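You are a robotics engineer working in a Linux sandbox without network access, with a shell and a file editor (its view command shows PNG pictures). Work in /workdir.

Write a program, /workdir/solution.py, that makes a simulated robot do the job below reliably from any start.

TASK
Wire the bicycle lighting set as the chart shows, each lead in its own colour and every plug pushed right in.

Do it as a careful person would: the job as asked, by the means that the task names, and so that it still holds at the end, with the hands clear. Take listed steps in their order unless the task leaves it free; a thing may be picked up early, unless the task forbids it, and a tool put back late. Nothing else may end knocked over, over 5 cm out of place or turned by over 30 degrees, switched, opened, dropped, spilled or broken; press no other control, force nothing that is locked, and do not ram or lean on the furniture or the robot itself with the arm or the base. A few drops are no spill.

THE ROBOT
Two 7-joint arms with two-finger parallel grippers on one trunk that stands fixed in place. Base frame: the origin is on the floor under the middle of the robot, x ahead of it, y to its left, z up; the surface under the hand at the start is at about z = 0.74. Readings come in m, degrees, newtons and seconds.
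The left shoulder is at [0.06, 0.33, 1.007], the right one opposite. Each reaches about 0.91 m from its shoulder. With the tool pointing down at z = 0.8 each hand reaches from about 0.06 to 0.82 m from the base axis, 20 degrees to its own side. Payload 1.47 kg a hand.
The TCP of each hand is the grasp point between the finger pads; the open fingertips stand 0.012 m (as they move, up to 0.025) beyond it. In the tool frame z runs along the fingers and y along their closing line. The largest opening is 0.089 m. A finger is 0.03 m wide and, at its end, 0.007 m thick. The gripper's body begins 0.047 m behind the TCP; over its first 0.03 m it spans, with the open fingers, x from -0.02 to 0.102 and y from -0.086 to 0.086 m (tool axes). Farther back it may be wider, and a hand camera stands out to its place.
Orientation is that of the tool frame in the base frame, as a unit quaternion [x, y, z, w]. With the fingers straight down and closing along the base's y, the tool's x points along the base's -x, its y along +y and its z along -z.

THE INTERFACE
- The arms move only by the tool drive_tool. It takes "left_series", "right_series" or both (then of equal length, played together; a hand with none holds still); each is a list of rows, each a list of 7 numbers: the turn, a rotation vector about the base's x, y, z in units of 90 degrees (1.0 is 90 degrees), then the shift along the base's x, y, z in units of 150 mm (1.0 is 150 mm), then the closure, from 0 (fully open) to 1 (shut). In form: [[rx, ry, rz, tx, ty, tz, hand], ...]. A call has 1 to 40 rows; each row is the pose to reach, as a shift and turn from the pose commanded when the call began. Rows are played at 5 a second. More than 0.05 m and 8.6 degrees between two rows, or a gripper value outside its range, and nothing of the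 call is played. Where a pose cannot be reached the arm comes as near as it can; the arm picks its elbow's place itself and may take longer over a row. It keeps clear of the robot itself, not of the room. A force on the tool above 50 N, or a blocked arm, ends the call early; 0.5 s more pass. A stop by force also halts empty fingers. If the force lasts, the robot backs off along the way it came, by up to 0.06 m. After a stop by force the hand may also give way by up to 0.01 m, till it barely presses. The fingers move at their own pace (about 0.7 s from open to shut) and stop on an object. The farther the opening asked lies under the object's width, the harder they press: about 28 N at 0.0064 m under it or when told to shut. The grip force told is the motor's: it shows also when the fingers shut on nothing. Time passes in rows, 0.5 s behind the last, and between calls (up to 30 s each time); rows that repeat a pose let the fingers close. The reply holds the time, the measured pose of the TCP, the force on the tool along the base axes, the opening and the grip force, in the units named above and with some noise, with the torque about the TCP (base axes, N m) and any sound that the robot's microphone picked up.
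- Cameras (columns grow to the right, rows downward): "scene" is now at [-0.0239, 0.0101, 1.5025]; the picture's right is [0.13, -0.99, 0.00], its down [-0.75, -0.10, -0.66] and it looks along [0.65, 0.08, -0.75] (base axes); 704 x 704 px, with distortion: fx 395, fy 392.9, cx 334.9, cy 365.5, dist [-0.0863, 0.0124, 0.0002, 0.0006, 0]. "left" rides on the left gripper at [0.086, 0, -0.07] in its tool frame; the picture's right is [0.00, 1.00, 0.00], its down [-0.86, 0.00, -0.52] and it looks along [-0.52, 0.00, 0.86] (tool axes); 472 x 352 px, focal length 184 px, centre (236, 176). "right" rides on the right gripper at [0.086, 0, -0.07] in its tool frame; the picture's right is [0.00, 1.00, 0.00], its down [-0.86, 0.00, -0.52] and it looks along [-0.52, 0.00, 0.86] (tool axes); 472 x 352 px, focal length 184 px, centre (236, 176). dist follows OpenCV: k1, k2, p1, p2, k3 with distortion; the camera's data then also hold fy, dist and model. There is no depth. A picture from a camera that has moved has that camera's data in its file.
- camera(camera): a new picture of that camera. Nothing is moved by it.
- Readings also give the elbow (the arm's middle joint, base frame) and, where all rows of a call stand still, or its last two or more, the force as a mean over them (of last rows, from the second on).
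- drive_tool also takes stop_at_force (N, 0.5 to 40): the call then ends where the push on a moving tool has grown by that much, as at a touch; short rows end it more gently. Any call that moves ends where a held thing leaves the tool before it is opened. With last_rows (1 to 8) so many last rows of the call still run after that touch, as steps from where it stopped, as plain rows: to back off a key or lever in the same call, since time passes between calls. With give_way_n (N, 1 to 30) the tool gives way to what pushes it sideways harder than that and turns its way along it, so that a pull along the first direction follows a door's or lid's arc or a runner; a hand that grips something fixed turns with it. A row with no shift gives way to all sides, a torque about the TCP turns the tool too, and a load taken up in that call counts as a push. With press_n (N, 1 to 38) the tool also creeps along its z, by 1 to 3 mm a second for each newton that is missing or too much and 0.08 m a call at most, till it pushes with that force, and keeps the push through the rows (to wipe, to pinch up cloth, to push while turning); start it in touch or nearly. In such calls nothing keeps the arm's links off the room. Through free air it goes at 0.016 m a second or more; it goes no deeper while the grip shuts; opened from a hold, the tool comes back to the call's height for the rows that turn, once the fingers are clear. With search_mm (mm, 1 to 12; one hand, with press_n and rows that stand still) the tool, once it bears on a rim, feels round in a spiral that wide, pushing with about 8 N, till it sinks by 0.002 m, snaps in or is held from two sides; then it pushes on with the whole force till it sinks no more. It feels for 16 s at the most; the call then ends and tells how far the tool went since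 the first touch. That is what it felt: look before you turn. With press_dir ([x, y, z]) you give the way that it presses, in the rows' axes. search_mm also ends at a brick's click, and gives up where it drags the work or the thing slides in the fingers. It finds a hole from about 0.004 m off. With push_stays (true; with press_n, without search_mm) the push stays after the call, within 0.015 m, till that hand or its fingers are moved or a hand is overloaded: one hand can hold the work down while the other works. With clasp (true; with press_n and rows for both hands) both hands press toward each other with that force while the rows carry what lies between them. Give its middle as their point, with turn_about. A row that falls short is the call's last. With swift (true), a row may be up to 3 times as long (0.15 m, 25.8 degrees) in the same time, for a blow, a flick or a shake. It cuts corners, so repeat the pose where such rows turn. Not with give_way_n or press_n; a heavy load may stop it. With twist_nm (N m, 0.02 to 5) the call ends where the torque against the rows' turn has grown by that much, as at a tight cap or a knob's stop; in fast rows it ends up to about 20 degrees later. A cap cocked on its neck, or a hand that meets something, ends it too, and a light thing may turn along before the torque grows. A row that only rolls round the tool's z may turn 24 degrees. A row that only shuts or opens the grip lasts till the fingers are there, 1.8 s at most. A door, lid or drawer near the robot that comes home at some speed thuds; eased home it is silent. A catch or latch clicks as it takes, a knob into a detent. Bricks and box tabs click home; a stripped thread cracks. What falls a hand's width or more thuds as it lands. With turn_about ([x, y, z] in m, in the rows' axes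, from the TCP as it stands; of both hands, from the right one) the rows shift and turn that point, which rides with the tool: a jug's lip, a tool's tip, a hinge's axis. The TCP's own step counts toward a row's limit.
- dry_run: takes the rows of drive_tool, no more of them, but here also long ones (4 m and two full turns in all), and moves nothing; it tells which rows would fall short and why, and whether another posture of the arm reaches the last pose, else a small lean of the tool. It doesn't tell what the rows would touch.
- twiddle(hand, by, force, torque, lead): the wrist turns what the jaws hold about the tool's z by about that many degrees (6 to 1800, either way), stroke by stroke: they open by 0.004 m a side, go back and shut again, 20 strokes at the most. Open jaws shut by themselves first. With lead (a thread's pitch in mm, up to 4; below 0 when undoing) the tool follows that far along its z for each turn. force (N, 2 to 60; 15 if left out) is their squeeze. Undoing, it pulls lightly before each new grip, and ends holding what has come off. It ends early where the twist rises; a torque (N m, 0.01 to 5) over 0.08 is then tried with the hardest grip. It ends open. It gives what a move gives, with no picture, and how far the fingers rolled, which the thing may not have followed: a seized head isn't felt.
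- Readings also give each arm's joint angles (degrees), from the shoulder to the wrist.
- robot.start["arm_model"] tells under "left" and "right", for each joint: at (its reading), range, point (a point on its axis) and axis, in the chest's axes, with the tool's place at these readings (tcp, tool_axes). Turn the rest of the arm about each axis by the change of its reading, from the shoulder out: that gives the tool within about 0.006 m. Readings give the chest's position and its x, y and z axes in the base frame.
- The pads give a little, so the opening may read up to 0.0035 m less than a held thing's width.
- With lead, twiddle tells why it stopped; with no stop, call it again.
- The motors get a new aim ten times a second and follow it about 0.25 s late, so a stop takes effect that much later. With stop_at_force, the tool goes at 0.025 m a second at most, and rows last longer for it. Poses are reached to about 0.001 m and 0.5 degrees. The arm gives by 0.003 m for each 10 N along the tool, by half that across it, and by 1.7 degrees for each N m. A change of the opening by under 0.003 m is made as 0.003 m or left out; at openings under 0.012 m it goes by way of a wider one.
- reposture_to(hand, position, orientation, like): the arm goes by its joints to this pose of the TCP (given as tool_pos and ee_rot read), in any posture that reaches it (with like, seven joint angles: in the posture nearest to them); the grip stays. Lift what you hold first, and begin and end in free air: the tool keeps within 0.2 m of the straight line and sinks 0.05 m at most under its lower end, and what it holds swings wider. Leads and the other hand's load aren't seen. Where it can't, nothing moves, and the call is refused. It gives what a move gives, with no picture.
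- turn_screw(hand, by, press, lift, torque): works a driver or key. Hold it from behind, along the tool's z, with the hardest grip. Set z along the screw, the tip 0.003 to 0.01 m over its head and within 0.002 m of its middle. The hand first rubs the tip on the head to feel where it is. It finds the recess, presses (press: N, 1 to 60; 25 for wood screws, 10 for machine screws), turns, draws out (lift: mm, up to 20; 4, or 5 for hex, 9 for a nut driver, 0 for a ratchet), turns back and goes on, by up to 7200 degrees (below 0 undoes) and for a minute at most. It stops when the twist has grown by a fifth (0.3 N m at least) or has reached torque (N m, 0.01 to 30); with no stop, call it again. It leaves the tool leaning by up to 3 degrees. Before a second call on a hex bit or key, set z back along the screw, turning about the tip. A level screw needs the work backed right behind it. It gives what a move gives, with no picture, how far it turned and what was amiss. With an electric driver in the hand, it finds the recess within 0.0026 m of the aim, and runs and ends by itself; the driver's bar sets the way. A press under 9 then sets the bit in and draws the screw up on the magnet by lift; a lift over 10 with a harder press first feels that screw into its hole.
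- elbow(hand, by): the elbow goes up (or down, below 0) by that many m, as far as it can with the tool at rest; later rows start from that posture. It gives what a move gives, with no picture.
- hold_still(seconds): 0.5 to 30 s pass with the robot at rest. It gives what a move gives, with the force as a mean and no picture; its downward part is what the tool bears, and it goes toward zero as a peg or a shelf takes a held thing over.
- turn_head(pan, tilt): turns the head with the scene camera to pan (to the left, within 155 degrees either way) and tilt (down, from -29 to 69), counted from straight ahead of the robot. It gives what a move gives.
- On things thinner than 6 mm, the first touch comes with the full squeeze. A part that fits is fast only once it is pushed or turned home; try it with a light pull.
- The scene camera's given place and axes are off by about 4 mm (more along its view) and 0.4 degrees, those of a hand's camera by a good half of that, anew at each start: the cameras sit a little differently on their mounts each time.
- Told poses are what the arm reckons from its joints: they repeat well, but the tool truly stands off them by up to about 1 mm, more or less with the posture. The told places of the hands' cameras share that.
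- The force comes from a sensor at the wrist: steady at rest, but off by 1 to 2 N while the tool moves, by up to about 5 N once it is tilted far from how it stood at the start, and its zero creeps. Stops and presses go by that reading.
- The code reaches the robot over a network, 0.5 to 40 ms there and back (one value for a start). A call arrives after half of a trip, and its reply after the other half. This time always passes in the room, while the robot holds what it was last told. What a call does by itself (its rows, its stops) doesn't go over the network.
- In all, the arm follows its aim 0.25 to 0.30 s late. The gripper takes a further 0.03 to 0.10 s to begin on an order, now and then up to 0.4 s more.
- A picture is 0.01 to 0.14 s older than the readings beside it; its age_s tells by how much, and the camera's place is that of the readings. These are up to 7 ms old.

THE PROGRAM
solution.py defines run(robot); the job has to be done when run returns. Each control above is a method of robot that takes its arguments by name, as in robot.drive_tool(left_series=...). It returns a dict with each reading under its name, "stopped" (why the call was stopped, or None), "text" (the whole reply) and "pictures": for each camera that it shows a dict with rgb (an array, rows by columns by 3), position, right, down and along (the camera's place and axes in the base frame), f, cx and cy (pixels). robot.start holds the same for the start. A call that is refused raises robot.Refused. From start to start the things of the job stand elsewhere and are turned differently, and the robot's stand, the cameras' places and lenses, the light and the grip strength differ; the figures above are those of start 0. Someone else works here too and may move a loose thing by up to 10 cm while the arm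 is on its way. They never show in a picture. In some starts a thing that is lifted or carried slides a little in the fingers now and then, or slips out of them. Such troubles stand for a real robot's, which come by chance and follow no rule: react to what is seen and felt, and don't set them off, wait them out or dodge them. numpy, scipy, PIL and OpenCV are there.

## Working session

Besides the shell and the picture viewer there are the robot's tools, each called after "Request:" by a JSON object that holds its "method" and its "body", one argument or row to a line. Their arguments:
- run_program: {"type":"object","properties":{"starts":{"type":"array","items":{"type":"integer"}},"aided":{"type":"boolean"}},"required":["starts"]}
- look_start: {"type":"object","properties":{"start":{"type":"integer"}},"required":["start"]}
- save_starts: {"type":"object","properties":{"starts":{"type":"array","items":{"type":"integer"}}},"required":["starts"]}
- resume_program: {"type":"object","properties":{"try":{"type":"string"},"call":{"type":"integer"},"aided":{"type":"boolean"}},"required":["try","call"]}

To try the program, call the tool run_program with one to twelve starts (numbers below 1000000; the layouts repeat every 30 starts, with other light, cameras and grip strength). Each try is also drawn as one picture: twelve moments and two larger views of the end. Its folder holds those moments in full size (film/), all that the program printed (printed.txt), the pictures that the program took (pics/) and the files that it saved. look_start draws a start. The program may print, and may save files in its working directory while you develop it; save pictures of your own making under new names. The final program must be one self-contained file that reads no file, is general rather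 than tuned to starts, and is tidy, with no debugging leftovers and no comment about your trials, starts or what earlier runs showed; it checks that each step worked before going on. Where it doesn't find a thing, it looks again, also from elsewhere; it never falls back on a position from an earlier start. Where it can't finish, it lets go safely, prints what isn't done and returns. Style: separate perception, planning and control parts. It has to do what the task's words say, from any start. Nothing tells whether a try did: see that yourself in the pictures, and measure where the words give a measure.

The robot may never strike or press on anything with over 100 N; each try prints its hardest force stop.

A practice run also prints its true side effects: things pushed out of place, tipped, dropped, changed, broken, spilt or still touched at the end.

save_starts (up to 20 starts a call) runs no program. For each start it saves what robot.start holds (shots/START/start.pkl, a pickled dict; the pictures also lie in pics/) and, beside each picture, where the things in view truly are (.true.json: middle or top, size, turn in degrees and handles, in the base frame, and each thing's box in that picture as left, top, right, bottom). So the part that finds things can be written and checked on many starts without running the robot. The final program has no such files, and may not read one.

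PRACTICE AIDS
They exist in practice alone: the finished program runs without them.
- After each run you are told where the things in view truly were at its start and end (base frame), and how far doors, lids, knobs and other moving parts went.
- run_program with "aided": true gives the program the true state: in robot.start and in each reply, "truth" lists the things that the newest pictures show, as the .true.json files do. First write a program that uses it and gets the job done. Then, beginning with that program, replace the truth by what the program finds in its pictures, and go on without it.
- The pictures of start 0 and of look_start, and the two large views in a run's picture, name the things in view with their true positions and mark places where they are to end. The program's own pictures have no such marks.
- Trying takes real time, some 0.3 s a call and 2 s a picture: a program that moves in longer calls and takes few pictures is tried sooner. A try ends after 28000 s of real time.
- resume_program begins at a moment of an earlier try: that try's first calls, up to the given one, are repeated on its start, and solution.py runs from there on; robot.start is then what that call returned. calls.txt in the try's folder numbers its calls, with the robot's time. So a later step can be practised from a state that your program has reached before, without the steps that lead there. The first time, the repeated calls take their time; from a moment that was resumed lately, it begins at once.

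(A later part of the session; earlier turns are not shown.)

View /workdir/v/a.png

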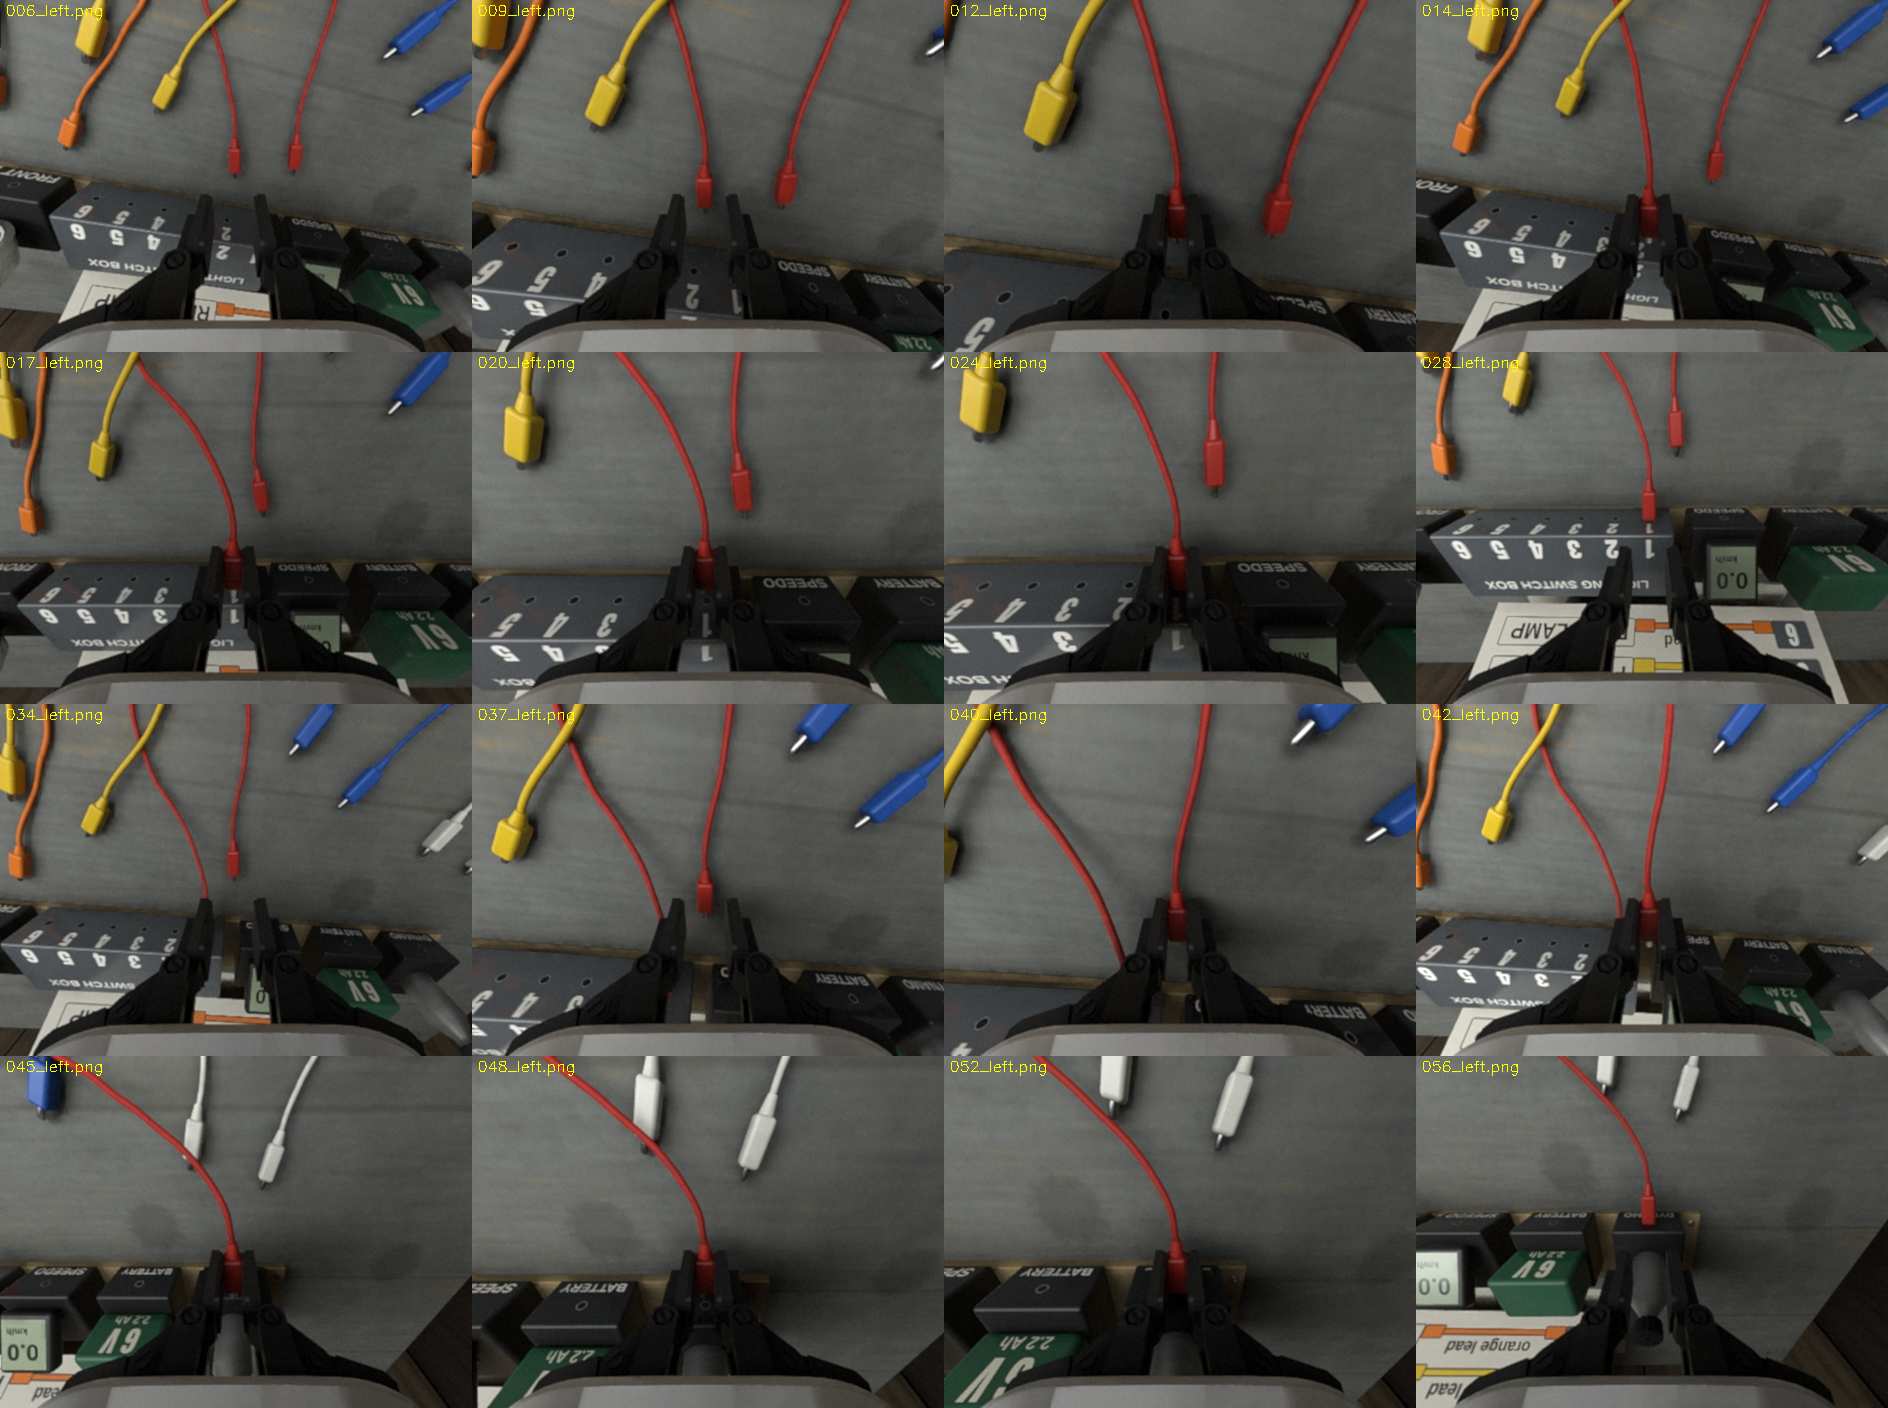

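```bash
mkdir -p /workdir/src && cd /workdir && cat > src/a_head.py <<'EOF'
"""Wire the bicycle lighting set as its chart shows.

The robot reads the chart and the labels, measures the sockets with its hand
cameras, and then takes the leads plug by plug: look, grip, carry, push home,
check.  Lengths are in metres, angles in degrees, forces in newtons.
"""
import itertools
from dataclasses import dataclass, replace
from functools import cached_property

import cv2
import numpy as np
from PIL import Image, ImageDraw, ImageFont
from scipy.optimize import least_squares, linear_sum_assignment
from scipy.spatial.transform import Rotation

# ============================================================================
# The parts and their measures
# ============================================================================

TABLE_Z = 0.74
TABLE_FRONT = 0.34                  # from the socket faces to the table's edge
TABLE_HALF_WIDTH = 0.60

# Sockets from left to right, as offsets from the middle of the board.
SOCKET_ALONG = np.array([350, 255, 160, 85, 51, 17, -17, -51, -85, -160, -255, -350]) / 1000
SOCKET_HEIGHT = 0.04
SWITCH_SOCKETS = (3, 4, 5, 6, 7, 8)
DEVICE_SOCKETS = (0, 1, 2, 9, 10, 11)

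# A device's name in the chart, and the label on its box.
DEVICES = {"DYNAMO": "DYNAMO", "BATTERY": "BATTERY", "SPEEDOMETER": "SPEEDO",
           "FRONT LAMP": "FRONT", "HORN": "HORN", "REAR LAMP": "REAR"}

# Hue, and chroma relative to the table's brightness, of the coloured leads.
TINTS = {"red": (2, 1.0), "orange": (24, 1.3), "yellow": (49, 1.35),
         "green": (133, 0.65), "blue": (221, 1.0)}
COLOURS = (*TINTS, "white")

PLUG_HALF = np.array([0.015, 0.0065, 0.0065])       # the body's half sizes
PLUG_ROUNDING = 0.002
PLUG_TIP = 0.025                    # from the body's middle to the pin's end
PLUG_REST_Z = TABLE_Z + PLUG_HALF[2]
# The sleeve and the start of the cord: place on the plug's axis, and radius.
PLUG_TAIL = np.array([(-0.018, 0.0041), (-0.0205, 0.0037), (-0.023, 0.0033),
                      (-0.028, 0.002), (-0.031, 0.002)])
CORD_LENGTH = 0.40


def wrap(angle):
    return (angle + 180) % 360 - 180


def unit(vectors):
    return vectors / np.maximum(np.linalg.norm(vectors, axis=-1, keepdims=True), 1e-9)


def grid(*axes):
    """All combinations of the values given, one to a row."""
    return np.stack(np.meshgrid(*axes, indexing="ij"), -1).reshape(-1, len(axes))


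def heading_axes(yaw, pitch):
    """Forward, left and up (as rows) of something with this heading and nose-up tilt."""
    yaw, pitch = np.broadcast_arrays(np.radians(yaw), np.radians(pitch))
    cy, sy, cp, sp = np.cos(yaw), np.sin(yaw), np.cos(pitch), np.sin(pitch)
    return np.stack([np.stack([cy * cp, sy * cp, sp], -1),
                     np.stack([-sy, cy, 0 * cy], -1),
                     np.stack([-cy * sp, -sy * sp, cp], -1)], -2)


@dataclass(frozen=True)
class Pose:
    """Where a plug's middle, or a hand's TCP, is and how it is turned."""
    x: float
    y: float
    z: float
    yaw: float
    pitch: float = 0.0

    @property
    def position(self):
        return np.array([self.x, self.y, self.z])

    @property
    def numbers(self):
        return np.array([self.x, self.y, self.z, self.yaw, self.pitch])

    @property
    def axes(self):
        return heading_axes(self.yaw, self.pitch)

    def shifted(self, ahead=0.0, left=0.0, up=0.0):
        """Moved level along and across its heading, and straight up."""
        step = np.array([ahead, left, up]) @ heading_axes(self.yaw, 0)
        return Pose(*(self.position + step), self.yaw, self.pitch)

    def distance(self, other):
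        return float(np.hypot(self.x - other.x, self.y - other.y))


@dataclass(frozen=True)
class Board:
    """The middle of the line of socket faces, and the way that plugs go in."""
    x: float
    y: float
    yaw: float

    def point(self, depth, along, height):
        """Depth runs into the board, along to its left, height up from the table."""
        local = np.stack(np.broadcast_arrays(depth, along, height), -1)
        return local @ heading_axes(self.yaw, 0) + (self.x, self.y, TABLE_Z)

    def local(self, points):
        return (points - np.array([self.x, self.y, TABLE_Z])) @ heading_axes(self.yaw, 0).T

    def pose(self, depth, along, height, turn=0.0, pitch=0.0):
        return Pose(*self.point(depth, along, height), self.yaw + turn, pitch)

    def seat(self, socket):
        """The pose of a plug that is right in."""
        return self.pose(-PLUG_HALF[0], SOCKET_ALONG[socket], SOCKET_HEIGHT)


EOF
cat > src/b_perc.py <<'EOF'
# ============================================================================
# Perception
# ============================================================================

class View:
    """A picture with its camera's geometry, corrected by a shift and a turn of the mount."""

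    def __init__(self, picture, correction=(0, 0, 0, 0, 0, 0)):
        self.rgb = np.asarray(picture["rgb"])
        axes = np.array([picture["right"], picture["down"], picture["along"]], float)
        self.position = np.array(picture["position"], float) + np.array(correction[:3]) @ axes
        self.axes = Rotation.from_rotvec(correction[3:]).as_matrix() @ axes
        self.focal = np.array([picture["f"], picture.get("fy", picture["f"])])
        self.centre = np.array([picture["cx"], picture["cy"]]) - 0.5
        self.distortion = picture.get("dist")
        self._masks = {}

    def project(self, points):
        local = (points - self.position) @ self.axes.T
        flat = local[..., :2] / np.maximum(local[..., 2:], 1e-3)
        if self.distortion is not None:
            k1, k2, p1, p2, k3 = self.distortion
            x, y = flat[..., 0], flat[..., 1]
            r = np.minimum(x * x + y * y, 3)
            gain = 1 + r * (k1 + r * (k2 + r * k3))
            flat = np.stack([x * gain + 2 * p1 * x * y + p2 * (r + 2 * x * x),
                             y * gain + p1 * (r + 2 * y * y) + 2 * p2 * x * y], -1)
        return flat * self.focal + self.centre

    def sample(self, image, points, outside=0):
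        """The image's values where these points of the room appear."""
        pixels = np.clip(self.project(points), -9, 9999).astype("f4").reshape(-1, 2)
        padded = np.resize(pixels, (len(pixels) // 1024 + 1, 1024, 2))
        values = cv2.remap(image, padded, None, cv2.INTER_LINEAR, borderValue=outside)
        values = values.reshape(-1, *image.shape[2:])[:len(pixels)]
        return values.reshape(points.shape[:-1] + image.shape[2:])

    def pixel_size(self, point):
        return float((point - self.position) @ self.axes[2]) / self.focal[0]

    @cached_property
    def log_grey(self):
        return np.log(self.rgb.mean(2).astype("f4") + 15)


class TableView(View):
    """A view of the table before the board; the table's grey is its colour reference."""

    def __init__(self, picture, board, correction=(0, 0, 0, 0, 0, 0)):
        super().__init__(picture, correction)
        spots = grid(np.arange(-TABLE_FRONT + 0.02, -0.02, 0.006), np.arange(-0.55, 0.55, 0.006))
        seen = self.sample(self.rgb, board.point(*spots.T, 0))
        seen = seen[seen.min(1) > 0]
        if len(seen) < 50:
            seen = self.rgb.reshape(-1, 3)
        seen = seen[seen.sum(1) >= 0.6 * np.percentile(seen.sum(1), 75)]
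        self.table_colour = np.maximum(np.median(seen, 0), 1).astype("f4")

    @cached_property
    def balanced(self):
        return self.rgb.astype("f4") / self.table_colour

    @cached_property
    def tint(self):
        return hue_and_chroma(self.balanced)

    def mask(self, colour):
        """About 1 where the picture shows a lead of this colour, 0 on the bare table."""
        if colour not in self._masks:
            hue, chroma = self.tint
            if colour == "white":
                grey = self.balanced.min(2)
                small = cv2.resize(np.uint8(np.clip(grey * 100, 0, 255)), None, fx=0.25, fy=0.25)
                ground = cv2.resize(cv2.medianBlur(small, 15), grey.shape[::-1]) / np.float32(100)
                mask = (grey / np.maximum(ground, 0.6) - 1) / 0.7 * np.clip(2 - chroma / 0.25, 0, 1)
            else:
                own, strength = TINTS[colour]
                width = 13 if own < 90 else 30
                mask = chroma / strength * np.clip(2.5 - 2 * abs(wrap(hue - own)) / width, 0, 1)
            self._masks[colour] = np.clip(mask, 0, 1.1).astype("f4")
        return self._masks[colour]

    @cached_property
    def leads(self):
        """The same for leads of any colour."""
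        return np.max([self.mask(colour) for colour in COLOURS], 0)


def hue_and_chroma(rgb):
    a = rgb[..., 0] - (rgb[..., 1] + rgb[..., 2]) / 2
    b = (rgb[..., 1] - rgb[..., 2]) * 0.866
    return np.degrees(np.arctan2(b, a)), np.hypot(a, b)


def blur(image, sigma):
    return cv2.GaussianBlur(image, (0, 0), sigma)


# ---- the board and its sockets ---------------------------------------------

def board_pattern():
    """Points on the board (depth, along, height), each with how light it looks."""
    points = []
    for socket, a in enumerate(SOCKET_ALONG):
        if socket in DEVICE_SOCKETS:
            for side in (-0.022, 0, 0.022):
                points += [(0, a + side, 0.034, -1), (0, a + side, 0.05, -1),
                           (-0.025, a + side, 0, 0.6)]
            points += [(0, a + side, 0.021, 0.2) for side in (-0.012, 0, 0.012)]
            points += [(-0.004, a + side, 0.012, 0.3) for side in (-0.046, 0.046)]
        else:
            points += [(0, a, 0.058, 1), (0, a + 0.017, 0.058, -0.3), (0, a - 0.017, 0.058, -0.3),
                       (0, a, 0.03, -0.3), (-0.025, a, 0, 0.6), (0.012, a, 0.071, 1)]
    return np.array(points)


def find_board(view):
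    """The board to about a centimetre, from the head's view; None if it isn't seen."""
    pattern = board_pattern()
    lightness = unit(pattern[:, 3] - pattern[:, 3].mean())

    def match(places, image):
        scores = []
        for part in np.array_split(places, len(places) // 8000 + 1):
            points = pattern[:, :3] @ heading_axes(part[:, 2], 0)
            points += np.c_[part[:, :2], np.full(len(part), TABLE_Z)][:, None]
            seen = view.sample(image, points)
            seen -= seen.mean(1, keepdims=True)
            scores.append(seen @ lightness / (np.linalg.norm(seen, axis=1) + 0.5))
        return np.concatenate(scores)

    places = grid(np.arange(0.45, 0.9, 0.008), np.arange(-0.3, 0.3, 0.012), np.arange(-24, 25, 2))
    best = places[np.argsort(-match(places, blur(view.log_grey, 1.5)))[:12]]
    steps = grid(*[np.arange(-4, 5)] * 3) * (0.002, 0.002, 0.3)
    places = (best[:, None] + steps).reshape(-1, 3)
    scores = match(places, blur(view.log_grey, 0.6))
    return Board(*places[scores.argmax()]) if scores.max() > 0.55 else None


def find_rings(view, board, reach):
    """The pixels of the socket mouths that lie within `reach` of where they are expected."""
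    step, rim = 0.0005, 11
    steps = int(reach / step)
    radius = np.hypot(*np.meshgrid(*[np.arange(-rim, rim + 1) * step] * 2))
    across, up = np.meshgrid(*[np.arange(-steps - rim, steps + rim + 1) * step] * 2)
    matches = {}
    for socket, along in enumerate(SOCKET_ALONG):
        mouth = board.point(0, along, SOCKET_HEIGHT)
        column, row = view.project(mouth)
        sight = board.local(mouth) - board.local(view.position)
        in_view = 10 < column < view.rgb.shape[1] - 10 and 10 < row < 0.85 * view.rgb.shape[0]
        if in_view and np.linalg.norm(sight) < min(0.32, 2 * sight[0]):
            shine = 1.0 if socket in DEVICE_SOCKETS else 0.25
            ring = np.select([radius < 0.0023, radius < 0.0034], [shine / 2 - 1, shine], 0)
            patch = view.sample(view.log_grey, board.point(0, along + across, SOCKET_HEIGHT + up))
            matches[socket] = cv2.matchTemplate(patch, blur(ring.astype("f4"), 1.2),
                                                cv2.TM_CCOEFF_NORMED)
    if not matches:
        return {}
    votes = sum(cv2.dilate(np.maximum(m, 0) ** 2, np.ones((5, 5))) for m in matches.values())
    rows, columns = np.indices(votes.shape)
    near = np.hypot(rows - rows.flat[votes.argmax()], columns - columns.flat[votes.argmax()]) <= 7
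    rings = {}
    for socket, match in matches.items():
        i, j = np.unravel_index(np.where(near, match, -1).argmax(), match.shape)
        around = match[max(i - 1, 0):i + 2, max(j - 1, 0):j + 2]
        if around.shape == (3, 3) and match[i, j] >= max(0.55, around.max()):
            offset = (np.array([j + peak(*around[1]), i + peak(*around[:, 1])]) - steps) * step
            rings[socket] = view.project(
                board.point(0, SOCKET_ALONG[socket] + offset[0], SOCKET_HEIGHT + offset[1]))
    return rings


def peak(before, top, after):
    """The summit of the parabola through three values, counted from the middle one."""
    return 0.5 * (before - after) / min(before - 2 * top + after, -1e-9)


def calibrate(pictures, board):
    """Fit the board's place and a hand camera's mounting to the socket mouths in its pictures.

    Returns both, or None if too few mouths agree.
    """
    def errors(values, sightings):
        fitted, correction = Board(*values[:3]), values[3:]
        parts = [correction * 90]
        for picture, rings in zip(pictures, sightings):
            view = View(picture, correction)
            parts += [view.project(fitted.point(0, SOCKET_ALONG[socket], SOCKET_HEIGHT)) - pixel
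                      for socket, pixel in rings.items()]
        return np.concatenate(parts)

    values = np.r_[board.x, board.y, board.yaw, np.zeros(6)]
    for reach, used in ((0.028, pictures[:1]), (0.009, pictures), (0.004, pictures)):
        sightings = [find_rings(View(p, values[3:]), Board(*values[:3]), reach) for p in used]
        fit = least_squares(errors, values, args=(sightings,), loss="soft_l1", f_scale=0.7,
                            x_scale=np.r_[0.003, 0.003, 0.2, [0.003] * 6])
        values = fit.x
    agreeing = np.sum(np.linalg.norm(fit.fun[6:].reshape(-1, 2), axis=1) < 1)
    if agreeing < 10 or sum(len(rings) >= 2 for rings in sightings) < 3:
        return None
    return Board(*values[:3]), values[3:]


# ---- the chart and the labels ----------------------------------------------

def word_shape(ink):
    """A line of writing cut to its ink and brought to a standard size."""
    ink = np.clip(ink - np.percentile(ink, 30), 0, None).astype("f4")
    profile = ink.sum(1)
    rows = np.nonzero(profile >= 0.35 * profile.max())[0]
    ink = ink[rows[0]:rows[-1] + 1]
    profile = ink.max(0)
    columns = np.nonzero(profile >= 0.45 * profile.max())[0]
    shape = cv2.resize(ink[:, columns[0]:columns[-1] + 1], (96, 16), interpolation=cv2.INTER_AREA)
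    shape = blur(shape, 1.2) - blur(shape, 5)
    return unit((shape - shape.mean()).ravel())


def lettering(word):
    sheet = Image.new("L", (520, 80))
    ImageDraw.Draw(sheet).text((10, 10), word, 255, ImageFont.load_default(48), stroke_width=1)
    return word_shape(np.asarray(sheet, "f4"))


def assign(scores, margin):
    """The best one-to-one choice of a column for each row; None if a swap is nearly as good."""
    rows, columns = linear_sum_assignment(-scores)
    chosen = scores[:, columns]
    loss = np.diag(chosen)[:, None] + np.diag(chosen) - chosen - chosen.T
    return list(columns) if loss[np.triu_indices(len(rows), 1)].min() >= margin else None


def read_words(inks, words):
    """Which of the words each of the patches shows, or None."""
    scores = np.array([word_shape(ink) for ink in inks]) @ np.array([lettering(w) for w in words]).T
    order = assign(scores, 0.15)
    return order and [words[i] for i in order]


def chart_picture(view, board):
    """The card behind the board, seen square on, 480 by 360."""
    def wall(column, row):
        return view.sample(view.rgb, board.point(0.09, 0.36 - 0.002 * column, 0.46 - 0.002 * row))

    grey = wall(*np.meshgrid(np.arange(360), np.arange(195))).min(2)
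    _, light = cv2.threshold(blur(grey, 1), 0, 1, cv2.THRESH_OTSU)
    paper = np.uint8(grey > 0.72 * np.percentile(grey[light > 0], 70))
    outlines, _ = cv2.findContours(paper, cv2.RETR_EXTERNAL, cv2.CHAIN_APPROX_NONE)
    card = cv2.drawContours(0 * paper, [max(outlines, key=cv2.contourArea)], -1, 1, -1)
    card = cv2.morphologyEx(card, cv2.MORPH_CLOSE, np.ones((3, 3)))
    rows, columns = np.nonzero(cv2.morphologyEx(card, cv2.MORPH_OPEN, np.ones((15, 15))))
    if len(rows) < 5000:
        return None
    ends = [np.argmax(a * columns + b * rows) for a, b in ((-1, -1), (1, -1), (1, 1), (-1, 1))]
    warp = cv2.getPerspectiveTransform(np.float32([(0, 0), (480, 0), (480, 360), (0, 360)]),
                                       np.float32(np.c_[columns[ends], rows[ends]]))
    pixels = np.stack(np.meshgrid(np.arange(480), np.arange(360)), -1).astype("f4")
    return wall(*np.moveaxis(cv2.perspectiveTransform(pixels, warp), -1, 0))


def read_chart(view, board):
    """(colour, device) for each numbered socket of the switch box, or None."""
    card = chart_picture(view, board)
    if card is None:
        return None
    card = card / np.maximum(np.percentile(card.reshape(-1, 3), 75, axis=0), 1).astype("f4")
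    ink = 1 - card.mean(2)
    likeness, names = [], []
    for middle in 72 + 50 * np.arange(len(SWITCH_SOCKETS)):
        drawn = card[middle + 1:middle + 18, 75:270].reshape(-1, 3)
        strongest = drawn[np.argsort(hue_and_chroma(drawn)[1])[-300:]].mean(0)
        hue, chroma = hue_and_chroma(strongest)
        coloured = min(chroma / 0.25, 1)
        likeness.append([coloured / (1 + (wrap(hue - own) / 15) ** 2) for own, _ in TINTS.values()]
                        + [1 - coloured])
        names.append(boxed_word(ink[middle - 26:middle + 27, 272:472]))
    colours, devices = assign(np.array(likeness), 0.3), read_words(names, list(DEVICES))
    if not colours or not devices:
        return None
    return [(COLOURS[colour], device) for colour, device in zip(colours, devices)]


def boxed_word(ink):
    """What lies inside the frame that is drawn round a word."""
    rows = np.percentile(ink, 20, axis=1)
    top, bottom = rows[:16].argmax() + 5, len(rows) - 16 + rows[-16:].argmax() - 4
    columns = ink[top:bottom].min(0)
    left, right = columns[:11].argmax() + 4, len(columns) - 22 + columns[-22:].argmax() - 3
    return ink[top:bottom, left:right]


def label_ink(view, board, socket):
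    across, up = np.meshgrid(np.arange(0.031, -0.031, -0.00025), np.arange(0.033, 0.0125, -0.00025))
    return view.sample(view.rgb, board.point(0, SOCKET_ALONG[socket] + across, up)).min(2)


# ---- plugs and cords -------------------------------------------------------

def outline(poses, eye):
    """Points on the outlines of plugs as seen from `eye`, their outward normals and weights."""
    centres, axes = poses[:, :3], heading_axes(poses[:, 3], poses[:, 4])
    sight = unit(np.einsum("nij,nj->ni", axes, centres - eye))
    core = PLUG_HALF - PLUG_ROUNDING
    points, normals, weights = [], [], []
    for axis, count in enumerate((7, 4, 3)):
        edge = np.eye(3)[axis]
        across = np.cross(edge, sight)
        for normal in (unit(across), -unit(across)):
            corner = np.sign(normal) * core + PLUG_ROUNDING * normal
            places = [corner + t * core * edge for t in np.linspace(-0.9, 0.9, count)]
            if axis == 0:
                places += [t * edge + radius * normal for t, radius in PLUG_TAIL]
            points += places
            normals += [normal] * len(places)
            weights += [np.linalg.norm(across, axis=1) * core[axis] / count] * len(places)
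    points, normals, weights = (np.stack(part, 1) for part in (points, normals, weights))
    return centres[:, None] + points @ axes, normals @ axes, weights / weights.sum(1, keepdims=True)


def plug_contrast(views, colour, poses, band):
    """How much more of the colour lies just inside these plugs' outlines than just outside."""
    total = 0
    for view in views:
        points, normals, weights = outline(poses, view.position)
        step = normals * max(band, 1.2 * view.pixel_size(poses[0, :3]))
        mask = view.mask(colour)
        contrast = view.sample(mask, points - step) - view.sample(mask, points + step)
        total = total + (contrast * weights).sum(1)
    return total / len(views)


def fit_plug(views, colour, plug, steps):
    """Climb from `plug` to the pose that fits best; `steps` are the first strides for its five numbers."""
    strides = grid(*[(0, -step, step) if step else (0,) for step in steps])
    numbers = plug.numbers
    for scale, band in ((1, 0.002), (0.5, 0), (0.25, 0), (0.1, 0)):
        for _ in range(4):
            trials = numbers + scale * strides
            best = plug_contrast(views, colour, trials, band).argmax()
            numbers = trials[best]
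            if best == 0:
                break
    return Pose(*numbers[:3], wrap(numbers[3]), numbers[4])


def plug_score(views, colour, plug):
    return float(plug_contrast(views, colour, plug.numbers[None], 0.002)[0])


def find_plugs(view, board, colour):
    """The plugs of this colour that seem to lie on the table, each with a score, best first."""
    depth, along = np.meshgrid(np.arange(-TABLE_FRONT - 0.02, -0.018, 0.002),
                               np.arange(-TABLE_HALF_WIDTH, TABLE_HALF_WIDTH, 0.002))
    points = board.point(depth, along, PLUG_HALF[2])
    bulk = blur(view.sample(view.mask(colour), points), 2.2)
    tops = (bulk == cv2.dilate(bulk, np.ones((7, 7)))) & (bulk > 0.25)
    tops &= cv2.erode(bulk, np.ones((17, 17))) < 0.4 * bulk
    shifts = np.arange(-3, 4) * 0.003
    found = []
    for spot in points[tops][np.argsort(-bulk[tops])[:8]]:
        trials = grid(shifts, shifts, [0], np.arange(-180, 180, 12), [0]) + np.r_[spot, 0, 0]
        contrast = plug_contrast([view], colour, trials, 0.003)
        rough = Pose(*trials[contrast.argmax()])
        opposite = np.where(abs(wrap(trials[:, 3] - rough.yaw)) > 120, contrast, -1)
        for guess in (rough, Pose(*trials[opposite.argmax()])):
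            plug = fit_plug([view], colour, guess, (0.002, 0.002, 0, 5, 0))
            found.append((plug_score([view], colour, plug), plug))
    plugs = []
    for score, plug in sorted(found, key=lambda pair: -pair[0]):
        if all(plug.distance(other) > 0.013 for _, other in plugs):
            plugs.append((score, plug))
    return plugs


EOF
cat > build.sh <<'EOF'
cd /workdir; cat src/*.py > sol.py
EOF
sh build.sh; cat > t1.py <<'EOF'
import pickle,json,time,sys
from sol import *
import sol
np.set_printoptions(precision=2,suppress=True,linewidth=200)
_a=sol.assign
def A(s,m):
    r,c=linear_sum_assignment(-s); ch=s[:,c]; l=np.diag(ch)[:,None]+np.diag(ch)-ch-ch.T
    print('   diag',np.diag(ch),'margin',l[np.triu_indices(6,1)].min().round(2)); return _a(s,m)
sol.assign=A
for s in (0,12,22):
    L=pickle.load(open(f'runs/006_start{s}/log.pkl','rb')); t=time.time()
    v=View(L[0][1]); b=find_board(v); print(b,time.time()-t); print(read_chart(v,b)); inks=[]
    for side,ks in(('left',(0,1,2)),('right',(9,10,11))):
        pics=[p for c,p,r,t in L if c==side]; bb,c=calibrate(pics[:4],b); print(bb,c*1000)
        inks+=[label_ink(View(pics[0],c),bb,k) for k in ks]
    print(read_words(inks,list(DEVICES.values())))
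    tv=TableView(L[0][1],bb); t=time.time()
    for col in COLOURS:
        T=[(np.array(x['centre']),wrap(x['yaw']+90)) for x in L[0][3] if x['name']==col+' plug']
        out=[]
        for sc,p in find_plugs(tv,bb,col)[:4]:
            e=min([(np.linalg.norm(p.position-c),((p.position-c)[:2]*1000).round(),round(wrap(p.yaw-y))) for c,y in T],key=lambda q:q[0],default=(0,'',round(p.yaw)))
            out.append(f'{sc:.2f} {e[1]} {e[2]}')
        print(col,' | '.join(out))
    print(time.time()-t)
EOF
python t1.py
```

```text
Board(x=np.float64(0.6120000000000001), y=np.float64(0.04400000000000032), yaw=np.float64(-0.3)) 1.6507244110107422
   diag [1.   0.81 1.   1.   0.98 1.  ] margin 1.39
   diag [0.9  0.47 0.75 0.84 0.71 0.35] margin 0.84
[('red', 'DYNAMO'), ('white', 'SPEEDOMETER'), ('green', 'BATTERY'), ('blue', 'HORN'), ('yellow', 'FRONT LAMP'), ('orange', 'REAR LAMP')]
Board(x=np.float64(0.6099723919844022), y=np.float64(0.05061295741904351), yaw=np.float64(0.009457564536542768)) [ 1.17  1.1   1.03 -0.74 -1.37 -0.54]
Board(x=np.float64(0.6082397234245287), y=np.float64(0.04879007932026361), yaw=np.float64(0.04523289185677832)) [-0.26 -1.05  1.66 -3.44 -4.75  0.31]
   diag [0.4  0.47 0.5  0.57 0.85 0.87] margin 0.74
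['DYNAMO', 'BATTERY', 'SPEEDO', 'FRONT', 'HORN', 'REAR']
red 0.65 [ 0. -5.] 1 | 0.65 [ 1. -5.] -1 | 0.29 [-184.  -70.] 69 | 0.28 [-191.  -86.] -114
orange 0.60  -25 | 0.59  -23 | 0.26  25 | 0.25  173
yellow 0.59 [ 1. -6.] 1 | 0.59 [ 1. -5.] 1 | 0.25 [-77.  46.] 157 | 0.25 [-44.  15.] -180
green 0.50 [ 1. -7.] -1 | 0.48 [ 2. -7.] -2 | 0.21 [-200.  -36.] 120 | 0.21 [-146.  -27.] -173
blue 0.54 [-0. -4.] 0 | 0.52 [ 0. -5.] 0 | 0.25 [-154.   82.] 151 | 0.25 [-167.   88.] 163
white 0.95 [ 0. -3.] 2 | 0.92 [ 1. -3.] 0 | 0.63 [-189.  115.] -68 | 0.49 [-65.  23.] 160
1.6554348468780518
Board(x=np.float64(0.7200000000000002), y=np.float64(-0.009999999999999733), yaw=np.float64(0.3)) 1.41162109375
   diag [0.99 0.84 1.   0.99 0.99 1.  ] margin 1.38
   diag [0.85 0.49 0.73 0.83 0.46 0.28] margin 0.67
[('red', 'DYNAMO'), ('white', 'SPEEDOMETER'), ('green', 'BATTERY'), ('blue', 'HORN'), ('yellow', 'FRONT LAMP'), ('orange', 'REAR LAMP')]
Board(x=np.float64(0.7113037984832251), y=np.float64(-0.00037010496014658074), yaw=np.float64(-0.07845343958021331)) [ 1.   -0.31  5.21 -0.05 -2.14  3.54]
Board(x=np.float64(0.7096236762160032), y=np.float64(0.0010985792562203988), yaw=np.float64(-0.02132785857869906)) [ 1.47 -1.22 -3.81 -2.47 -0.7  -1.43]
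   diag [0.79 0.78 0.85 0.41 0.76 0.7 ] margin 0.89
['DYNAMO', 'BATTERY', 'SPEEDO', 'FRONT', 'HORN', 'REAR']
red 0.59 [  9. -11.] -1 | 0.59 [  8. -11.] -1 | 0.28 [-151.  -84.] -36 | 0.25 [-139.  -43.] 168
orange 0.52  6 | 0.52  7 | 0.36  -179 | 0.22  -8
yellow 0.54 [ 10. -11.] 2 | 0.54 [  9. -11.] 0 | 0.23 [-137.   56.] -10 | 0.21 [-67.  46.] 162
green 0.49 [ 10. -17.] -2 | 0.48 [ 10. -16.] 0 | 0.28 [-180.   60.] 120 | 0.28 [-174.   43.] -46
blue 0.53 [  7. -10.] 2 | 0.41 [  5. -14.] -160 | 0.30 [-192.   35.] -133 | 0.30 [-180.   44.] 58
white 0.97 [  6. -10.] 0 | 0.95 [ 6. -9.] 2 | 0.49 [-149.  -17.] -171 | 0.48 [-109.  -16.] -19
1.843001127243042
Board(x=np.float64(0.6620000000000001), y=np.float64(-0.11399999999999982), yaw=np.float64(0.0)) 1.5474257469177246
   diag [0.99 0.84 1.   0.99 0.99 1.  ] margin 1.38
   diag [0.82 0.42 0.68 0.77 0.67 0.33] margin 0.75
[('red', 'DYNAMO'), ('white', 'SPEEDOMETER'), ('green', 'BATTERY'), ('blue', 'HORN'), ('yellow', 'FRONT LAMP'), ('orange', 'REAR LAMP')]
Board(x=np.float64(0.660850369673079), y=np.float64(-0.09940158856998763), yaw=np.float64(0.0841274840574243)) [-1.54  1.06 -2.39  2.34  4.6   6.39]
Board(x=np.float64(0.6602854853690338), y=np.float64(-0.09826138880328468), yaw=np.float64(-0.04574477993061817)) [-1.95  1.73  2.62  0.85 -1.16  5.44]
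   diag [0.7  0.63 0.7  0.27 0.56 0.5 ] margin 0.62
['DYNAMO', 'BATTERY', 'SPEEDO', 'FRONT', 'HORN', 'REAR']
red 0.59 [  2. -12.] 0 | 0.58 [  3. -12.] 1 | 0.35 [-21. -10.] -174 | 0.25 [-61.  -5.] 4
orange 0.51  -18 | 0.50  -16 | 0.22  -31 | 0.22  138
yellow 0.52 [  1. -13.] -2 | 0.50 [  2. -13.] -2 | 0.23 [-198.  -32.] 132 | 0.22 [-61. -20.] -17
green 0.48 [  1. -14.] -3 | 0.45 [  1. -14.] -2 | 0.21 [-177.   51.] 148 | 0.20 [-163.   32.] -32
blue 0.51 [  2. -12.] 0 | 0.51 [  2. -12.] -1 | 0.23 [-77. -38.] 9 | 0.21 [-91. -39.] -172
white 0.91 [  4. -12.] 1 | 0.89 [  4. -13.] 2 | 0.64 [-199.  210.] 96 | 0.52 [-170.   51.] 137
1.9891481399536133
```

```bash
cd /workdir && sed -i 's|mask = (grey / np.maximum(ground, 0.6) - 1) / 0.7 \* np.clip|mask = (grey / np.maximum(ground, 0.6) - 1) / 1.1 * np.clip|' src/b_perc.py && sh build.sh && cat > t2.py <<'EOF'
import pickle,json,time,sys
from sol import *
from collections import defaultdict
np.set_printoptions(precision=1,suppress=True,linewidth=200)
L=pickle.load(open('runs/005_start0/log.pkl','rb')); b=Board(0.61,0.05,0)
corr={'left':np.array([ 1.17,1.1,1.03,-0.74,-1.37,-0.54])/1000,'right':np.array([-0.26,-1.05,1.66,-3.44,-4.75,0.31])/1000}
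good=defaultdict(list);bad=defaultdict(list)
for i,(c,p,r,T) in enumerate(L):
    if c=='scene' or not T: continue
    v=TableView(p,b,corr[c])
    for col in COLOURS:
        tt=[(np.array(x['centre']),wrap(x['yaw']+90),x['tilt']) for x in T if x['name']==col+' plug']
        if len(tt)<2: continue
        for sc,q in find_plugs(v,b,col):
            cc,y,tl=min(tt,key=lambda t:np.linalg.norm(t[0]-q.position)); e=(q.position-cc)@q.axes.T*1000; u=v.project(q.position)
            if np.linalg.norm(e)<8 and cc[2]<0.748:
                if 30<u[0]<440 and 40<u[1]<185: good[col].append([sc*100,e[0],e[1],wrap(q.yaw-y)])
            elif np.linalg.norm((v.project(cc)-u))>25: bad[col].append((round(sc,2),i,tuple(u.astype(int).tolist())))
for col in good: print(col,len(good[col]),np.percentile(good[col],[0,10,50,90,100],axis=0).T.tolist().__repr__()[:0]); print(np.percentile(good[col],[0,10,50,90,100],axis=0).T); print(sorted(bad[col])[::-1][:5])
EOF
time python t2.py
```

```text
red 8 
[[83.  83.3 85.1 94.3 98.8]
 [ 0.   0.4  0.6  1.1  1.2]
 [-0.3 -0.1  0.4  0.7  0.8]
 [-1.  -0.1  0.8  1.4  1.8]]
[(0.56, 13, (241, 76)), (0.56, 7, (173, 36)), (0.54, 96, (248, 82)), (0.54, 13, (242, 113)), (0.54, 13, (239, 129))]
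yellow 10 
[[61.8 65.6 78.9 86.4 89.6]
 [-0.   0.2  0.7  1.   1.2]
 [-1.7 -1.3  1.1  1.2  1.3]
 [-1.5 -0.8  1.8  3.1  4.5]]
[(0.54, 93, (282, 160)), (0.52, 27, (430, 56)), (0.52, 26, (433, 81)), (0.52, 26, (362, 112)), (0.51, 93, (302, 121))]
blue 13 
[[43.6 50.6 61.2 81.4 83.1]
 [-0.4 -0.4  0.2  1.3  2.2]
 [-0.3 -0.1  0.2  1.   1.5]
 [-1.5 -0.1  0.5  1.   1.5]]
[(0.58, 73, (250, 31)), (0.54, 93, (218, 30)), (0.54, 90, (204, 83)), (0.54, 73, (241, 100)), (0.54, 67, (226, 37))]
white 9 
[[54.9 66.9 89.2 91.3 91.7]
 [ 0.3  0.4  1.1  1.9  2.2]
 [-0.4 -0.   0.3  0.6  1. ]
 [-2.  -1.   0.8  1.   1. ]]
[(0.62, 43, (232, 196)), (0.57, 44, (236, 169)), (0.55, 53, (240, 117)), (0.55, 47, (244, 131)), (0.55, 46, (241, 151))]
green 16 
[[51.3 64.2 67.9 72.8 74.1]
 [-1.8 -1.5 -0.6 -0.1  0. ]
 [-2.6 -2.4 -1.8 -0.1 -0. ]
 [-0.2  0.5  1.   2.1  2.5]]
[(0.55, 91, (276, 36)), (0.55, 90, (254, 25)), (0.54, 91, (241, 93)), (0.54, 90, (240, 108)), (0.54, 86, (165, 28))]
real	0m48.746s
user	0m44.554s
sys	0m4.703s
```

```bash
cd /workdir && python - <<'EOF'
s=open('src/b_perc.py').read()
a=s.index('def plug_score'); b=s.index('def find_plugs')
s=s[:a]+'''def plug_score(view, colour, plug):
    """How well the colour fills this plug's body and no more: near 1 for a plug, 0.3 for a cord."""
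    forward = plug.axes[0]
    across = unit(np.cross(forward, plug.position - view.position))
    spots = grid(np.linspace(-0.012, 0.012, 7), (-0.0045, 0, 0.0045))
    body = view.sample(view.mask(colour), plug.position + spots @ np.array([forward, across]))
    points, normals, weights = outline(plug.numbers[None], view.position)
    around = view.sample(view.mask(colour), points + 0.004 * normals)
    return float(body.mean() - (around * weights).sum())


'''+s[b:]
s=s.replace('''        for guess in (rough, Pose(*trials[opposite.argmax()])):
            plug = fit_plug([view], colour, guess, (0.002, 0.002, 0, 5, 0))
            found.append((plug_score([view], colour, plug), plug))
''','''        ways = [fit_plug([view], colour, guess, (0.002, 0.002, 0, 5, 0))
                for guess in (rough, Pose(*trials[opposite.argmax()]))]
        plug = max(ways, key=lambda way: plug_contrast([view], colour, way.numbers[None], 0.002)[0]
                   + 0.3 * cord_behind(view, colour, way))
        found.append((plug_score(view, colour, plug), plug))
''')
s=s.replace('''def find_plugs''','''def cord_behind(view, colour, plug):
    """How plainly a cord of its colour runs on from this plug's tail (0 to 1)."""
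    back, bend = np.meshgrid(np.arange(0.002, 0.03, 0.002), np.linspace(-14, 14, 15))
    spots = np.stack([-PLUG_TIP - back, bend * back ** 2, -0.1 * back], -1)
    return float(view.sample(view.mask(colour), plug.position + spots @ plug.axes).mean(1).max())


def find_plugs''')
open('src/b_perc.py','w').write(s)
EOF
sh build.sh; python t2.py | grep -v '^ \[' ; python t1.py | grep -E '^(red|orange|yellow|green|blue|white)'
```

```text
red 8 
[[ 97.   97.3  98.6 100.6 103.1]
[(0.69, 3, (232, 193)), (0.64, 4, (231, 192)), (0.63, 13, (231, 190)), (0.4, 14, (201, 109)), (0.4, 13, (247, 91))]
yellow 10 
[[75.8 79.4 84.3 90.2 96.5]
[(0.48, 37, (237, 193)), (0.37, 87, (142, 180)), (0.37, 34, (271, 140)), (0.35, 86, (141, 186)), (0.35, 73, (30, 34))]
blue 13 
[[52.8 62.3 74.4 94.7 96.1]
[(0.56, 73, (234, 194)), (0.54, 91, (163, 174)), (0.47, 74, (438, 22)), (0.47, 12, (444, 99)), (0.43, 73, (239, 126))]
white 9 
[[ 56.1  71.6  95.3  99.8 100.8]
[(0.71, 43, (232, 196)), (0.53, 21, (115, 295)), (0.52, 86, (284, 209)), (0.51, 32, (214, 316)), (0.5, 44, (236, 169))]
green 16 
[[67.3 68.  74.  81.1 86.4]
[(0.56, 83, (233, 194)), (0.39, 84, (230, 144)), (0.38, 83, (237, 150)), (0.37, 84, (227, 130)), (0.36, 84, (197, 59))]
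red 0.82 [ 0. -5.] 1 | 0.82 [ 1. -5.] -1 | 0.25 [-171.  -64.] 165 | 0.25 [-58. -21.] 178
orange 0.80  -25 | 0.79  -23 | 0.24  173 | 0.23  -8
yellow 0.83 [ 1. -5.] 1 | 0.82 [ 1. -6.] 1 | 0.23 [-44.  15.] -180 | 0.23 [-50.  18.] 179
green 0.70 [ 1. -7.] -1 | 0.67 [ 2. -7.] -2 | 0.22 [-200.  -36.] 120 | 0.18 [-134.  -16.] 8
blue 0.81 [-0. -4.] 0 | 0.78 [ 0. -5.] 0 | 0.22 [-159.  127.] -104 | 0.21 [-97.  41.] 18
white 0.87 [ 1. -3.] 2 | 0.83 [ 1. -4.] 0 | 0.58 [-189.  114.] -70 | 0.51 [-194.  130.] -59
red 0.81 [  9. -11.] -1 | 0.79 [  8. -11.] -1 | 0.26 [-152.  -85.] 160 | 0.24 [-129.  -39.] 2
orange 0.73  6 | 0.73  7 | 0.33  -179 | 0.21  -8
yellow 0.78 [ 10. -11.] 2 | 0.77 [  9. -11.] 0 | 0.22 [-114.   78.] 10 | 0.22 [-153.   65.] 170
green 0.71 [ 10. -17.] -2 | 0.68 [ 10. -16.] 0 | 0.30 [-180.   60.] 120 | 0.19 [-149.   54.] 29
blue 0.77 [  7. -10.] 2 | 0.58 [  5. -14.] -160 | 0.29 [-161.   21.] -28 | 0.28 [-180.   44.] 58
white 0.90 [ 6. -9.] 2 | 0.87 [  5. -10.] 1 | 0.22 [-212. -606.] 72 | 0.22 [-147.  -17.] -172
red 0.78 [  3. -12.] 1 | 0.77 [  2. -12.] 0 | 0.24 [-173.    9.] 163 | 0.22 [-146.   -2.] -175
orange 0.70  -18 | 0.69  -16 | 0.21  138 | 0.20  155
yellow 0.73 [  1. -13.] -2 | 0.71 [  2. -13.] -2 | 0.26 [-198.  -32.] 132 | 0.22 [-210.   -9.] 104
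green 0.67 [  1. -14.] -3 | 0.62 [  1. -14.] -2 | 0.20 [-177.   51.] 148 | 0.14 [-205.   41.] 103
blue 0.67 [  2. -12.] -1 | 0.67 [  2. -12.] 0 | 0.21 [-77. -38.] 9 | 0.20 [-158.  -22.] -178
white 0.81 [  3. -14.] 1 | 0.77 [  4. -13.] 0 | 0.47 [-199.  212.] -83 | 0.35 [-177.   74.] -78
```

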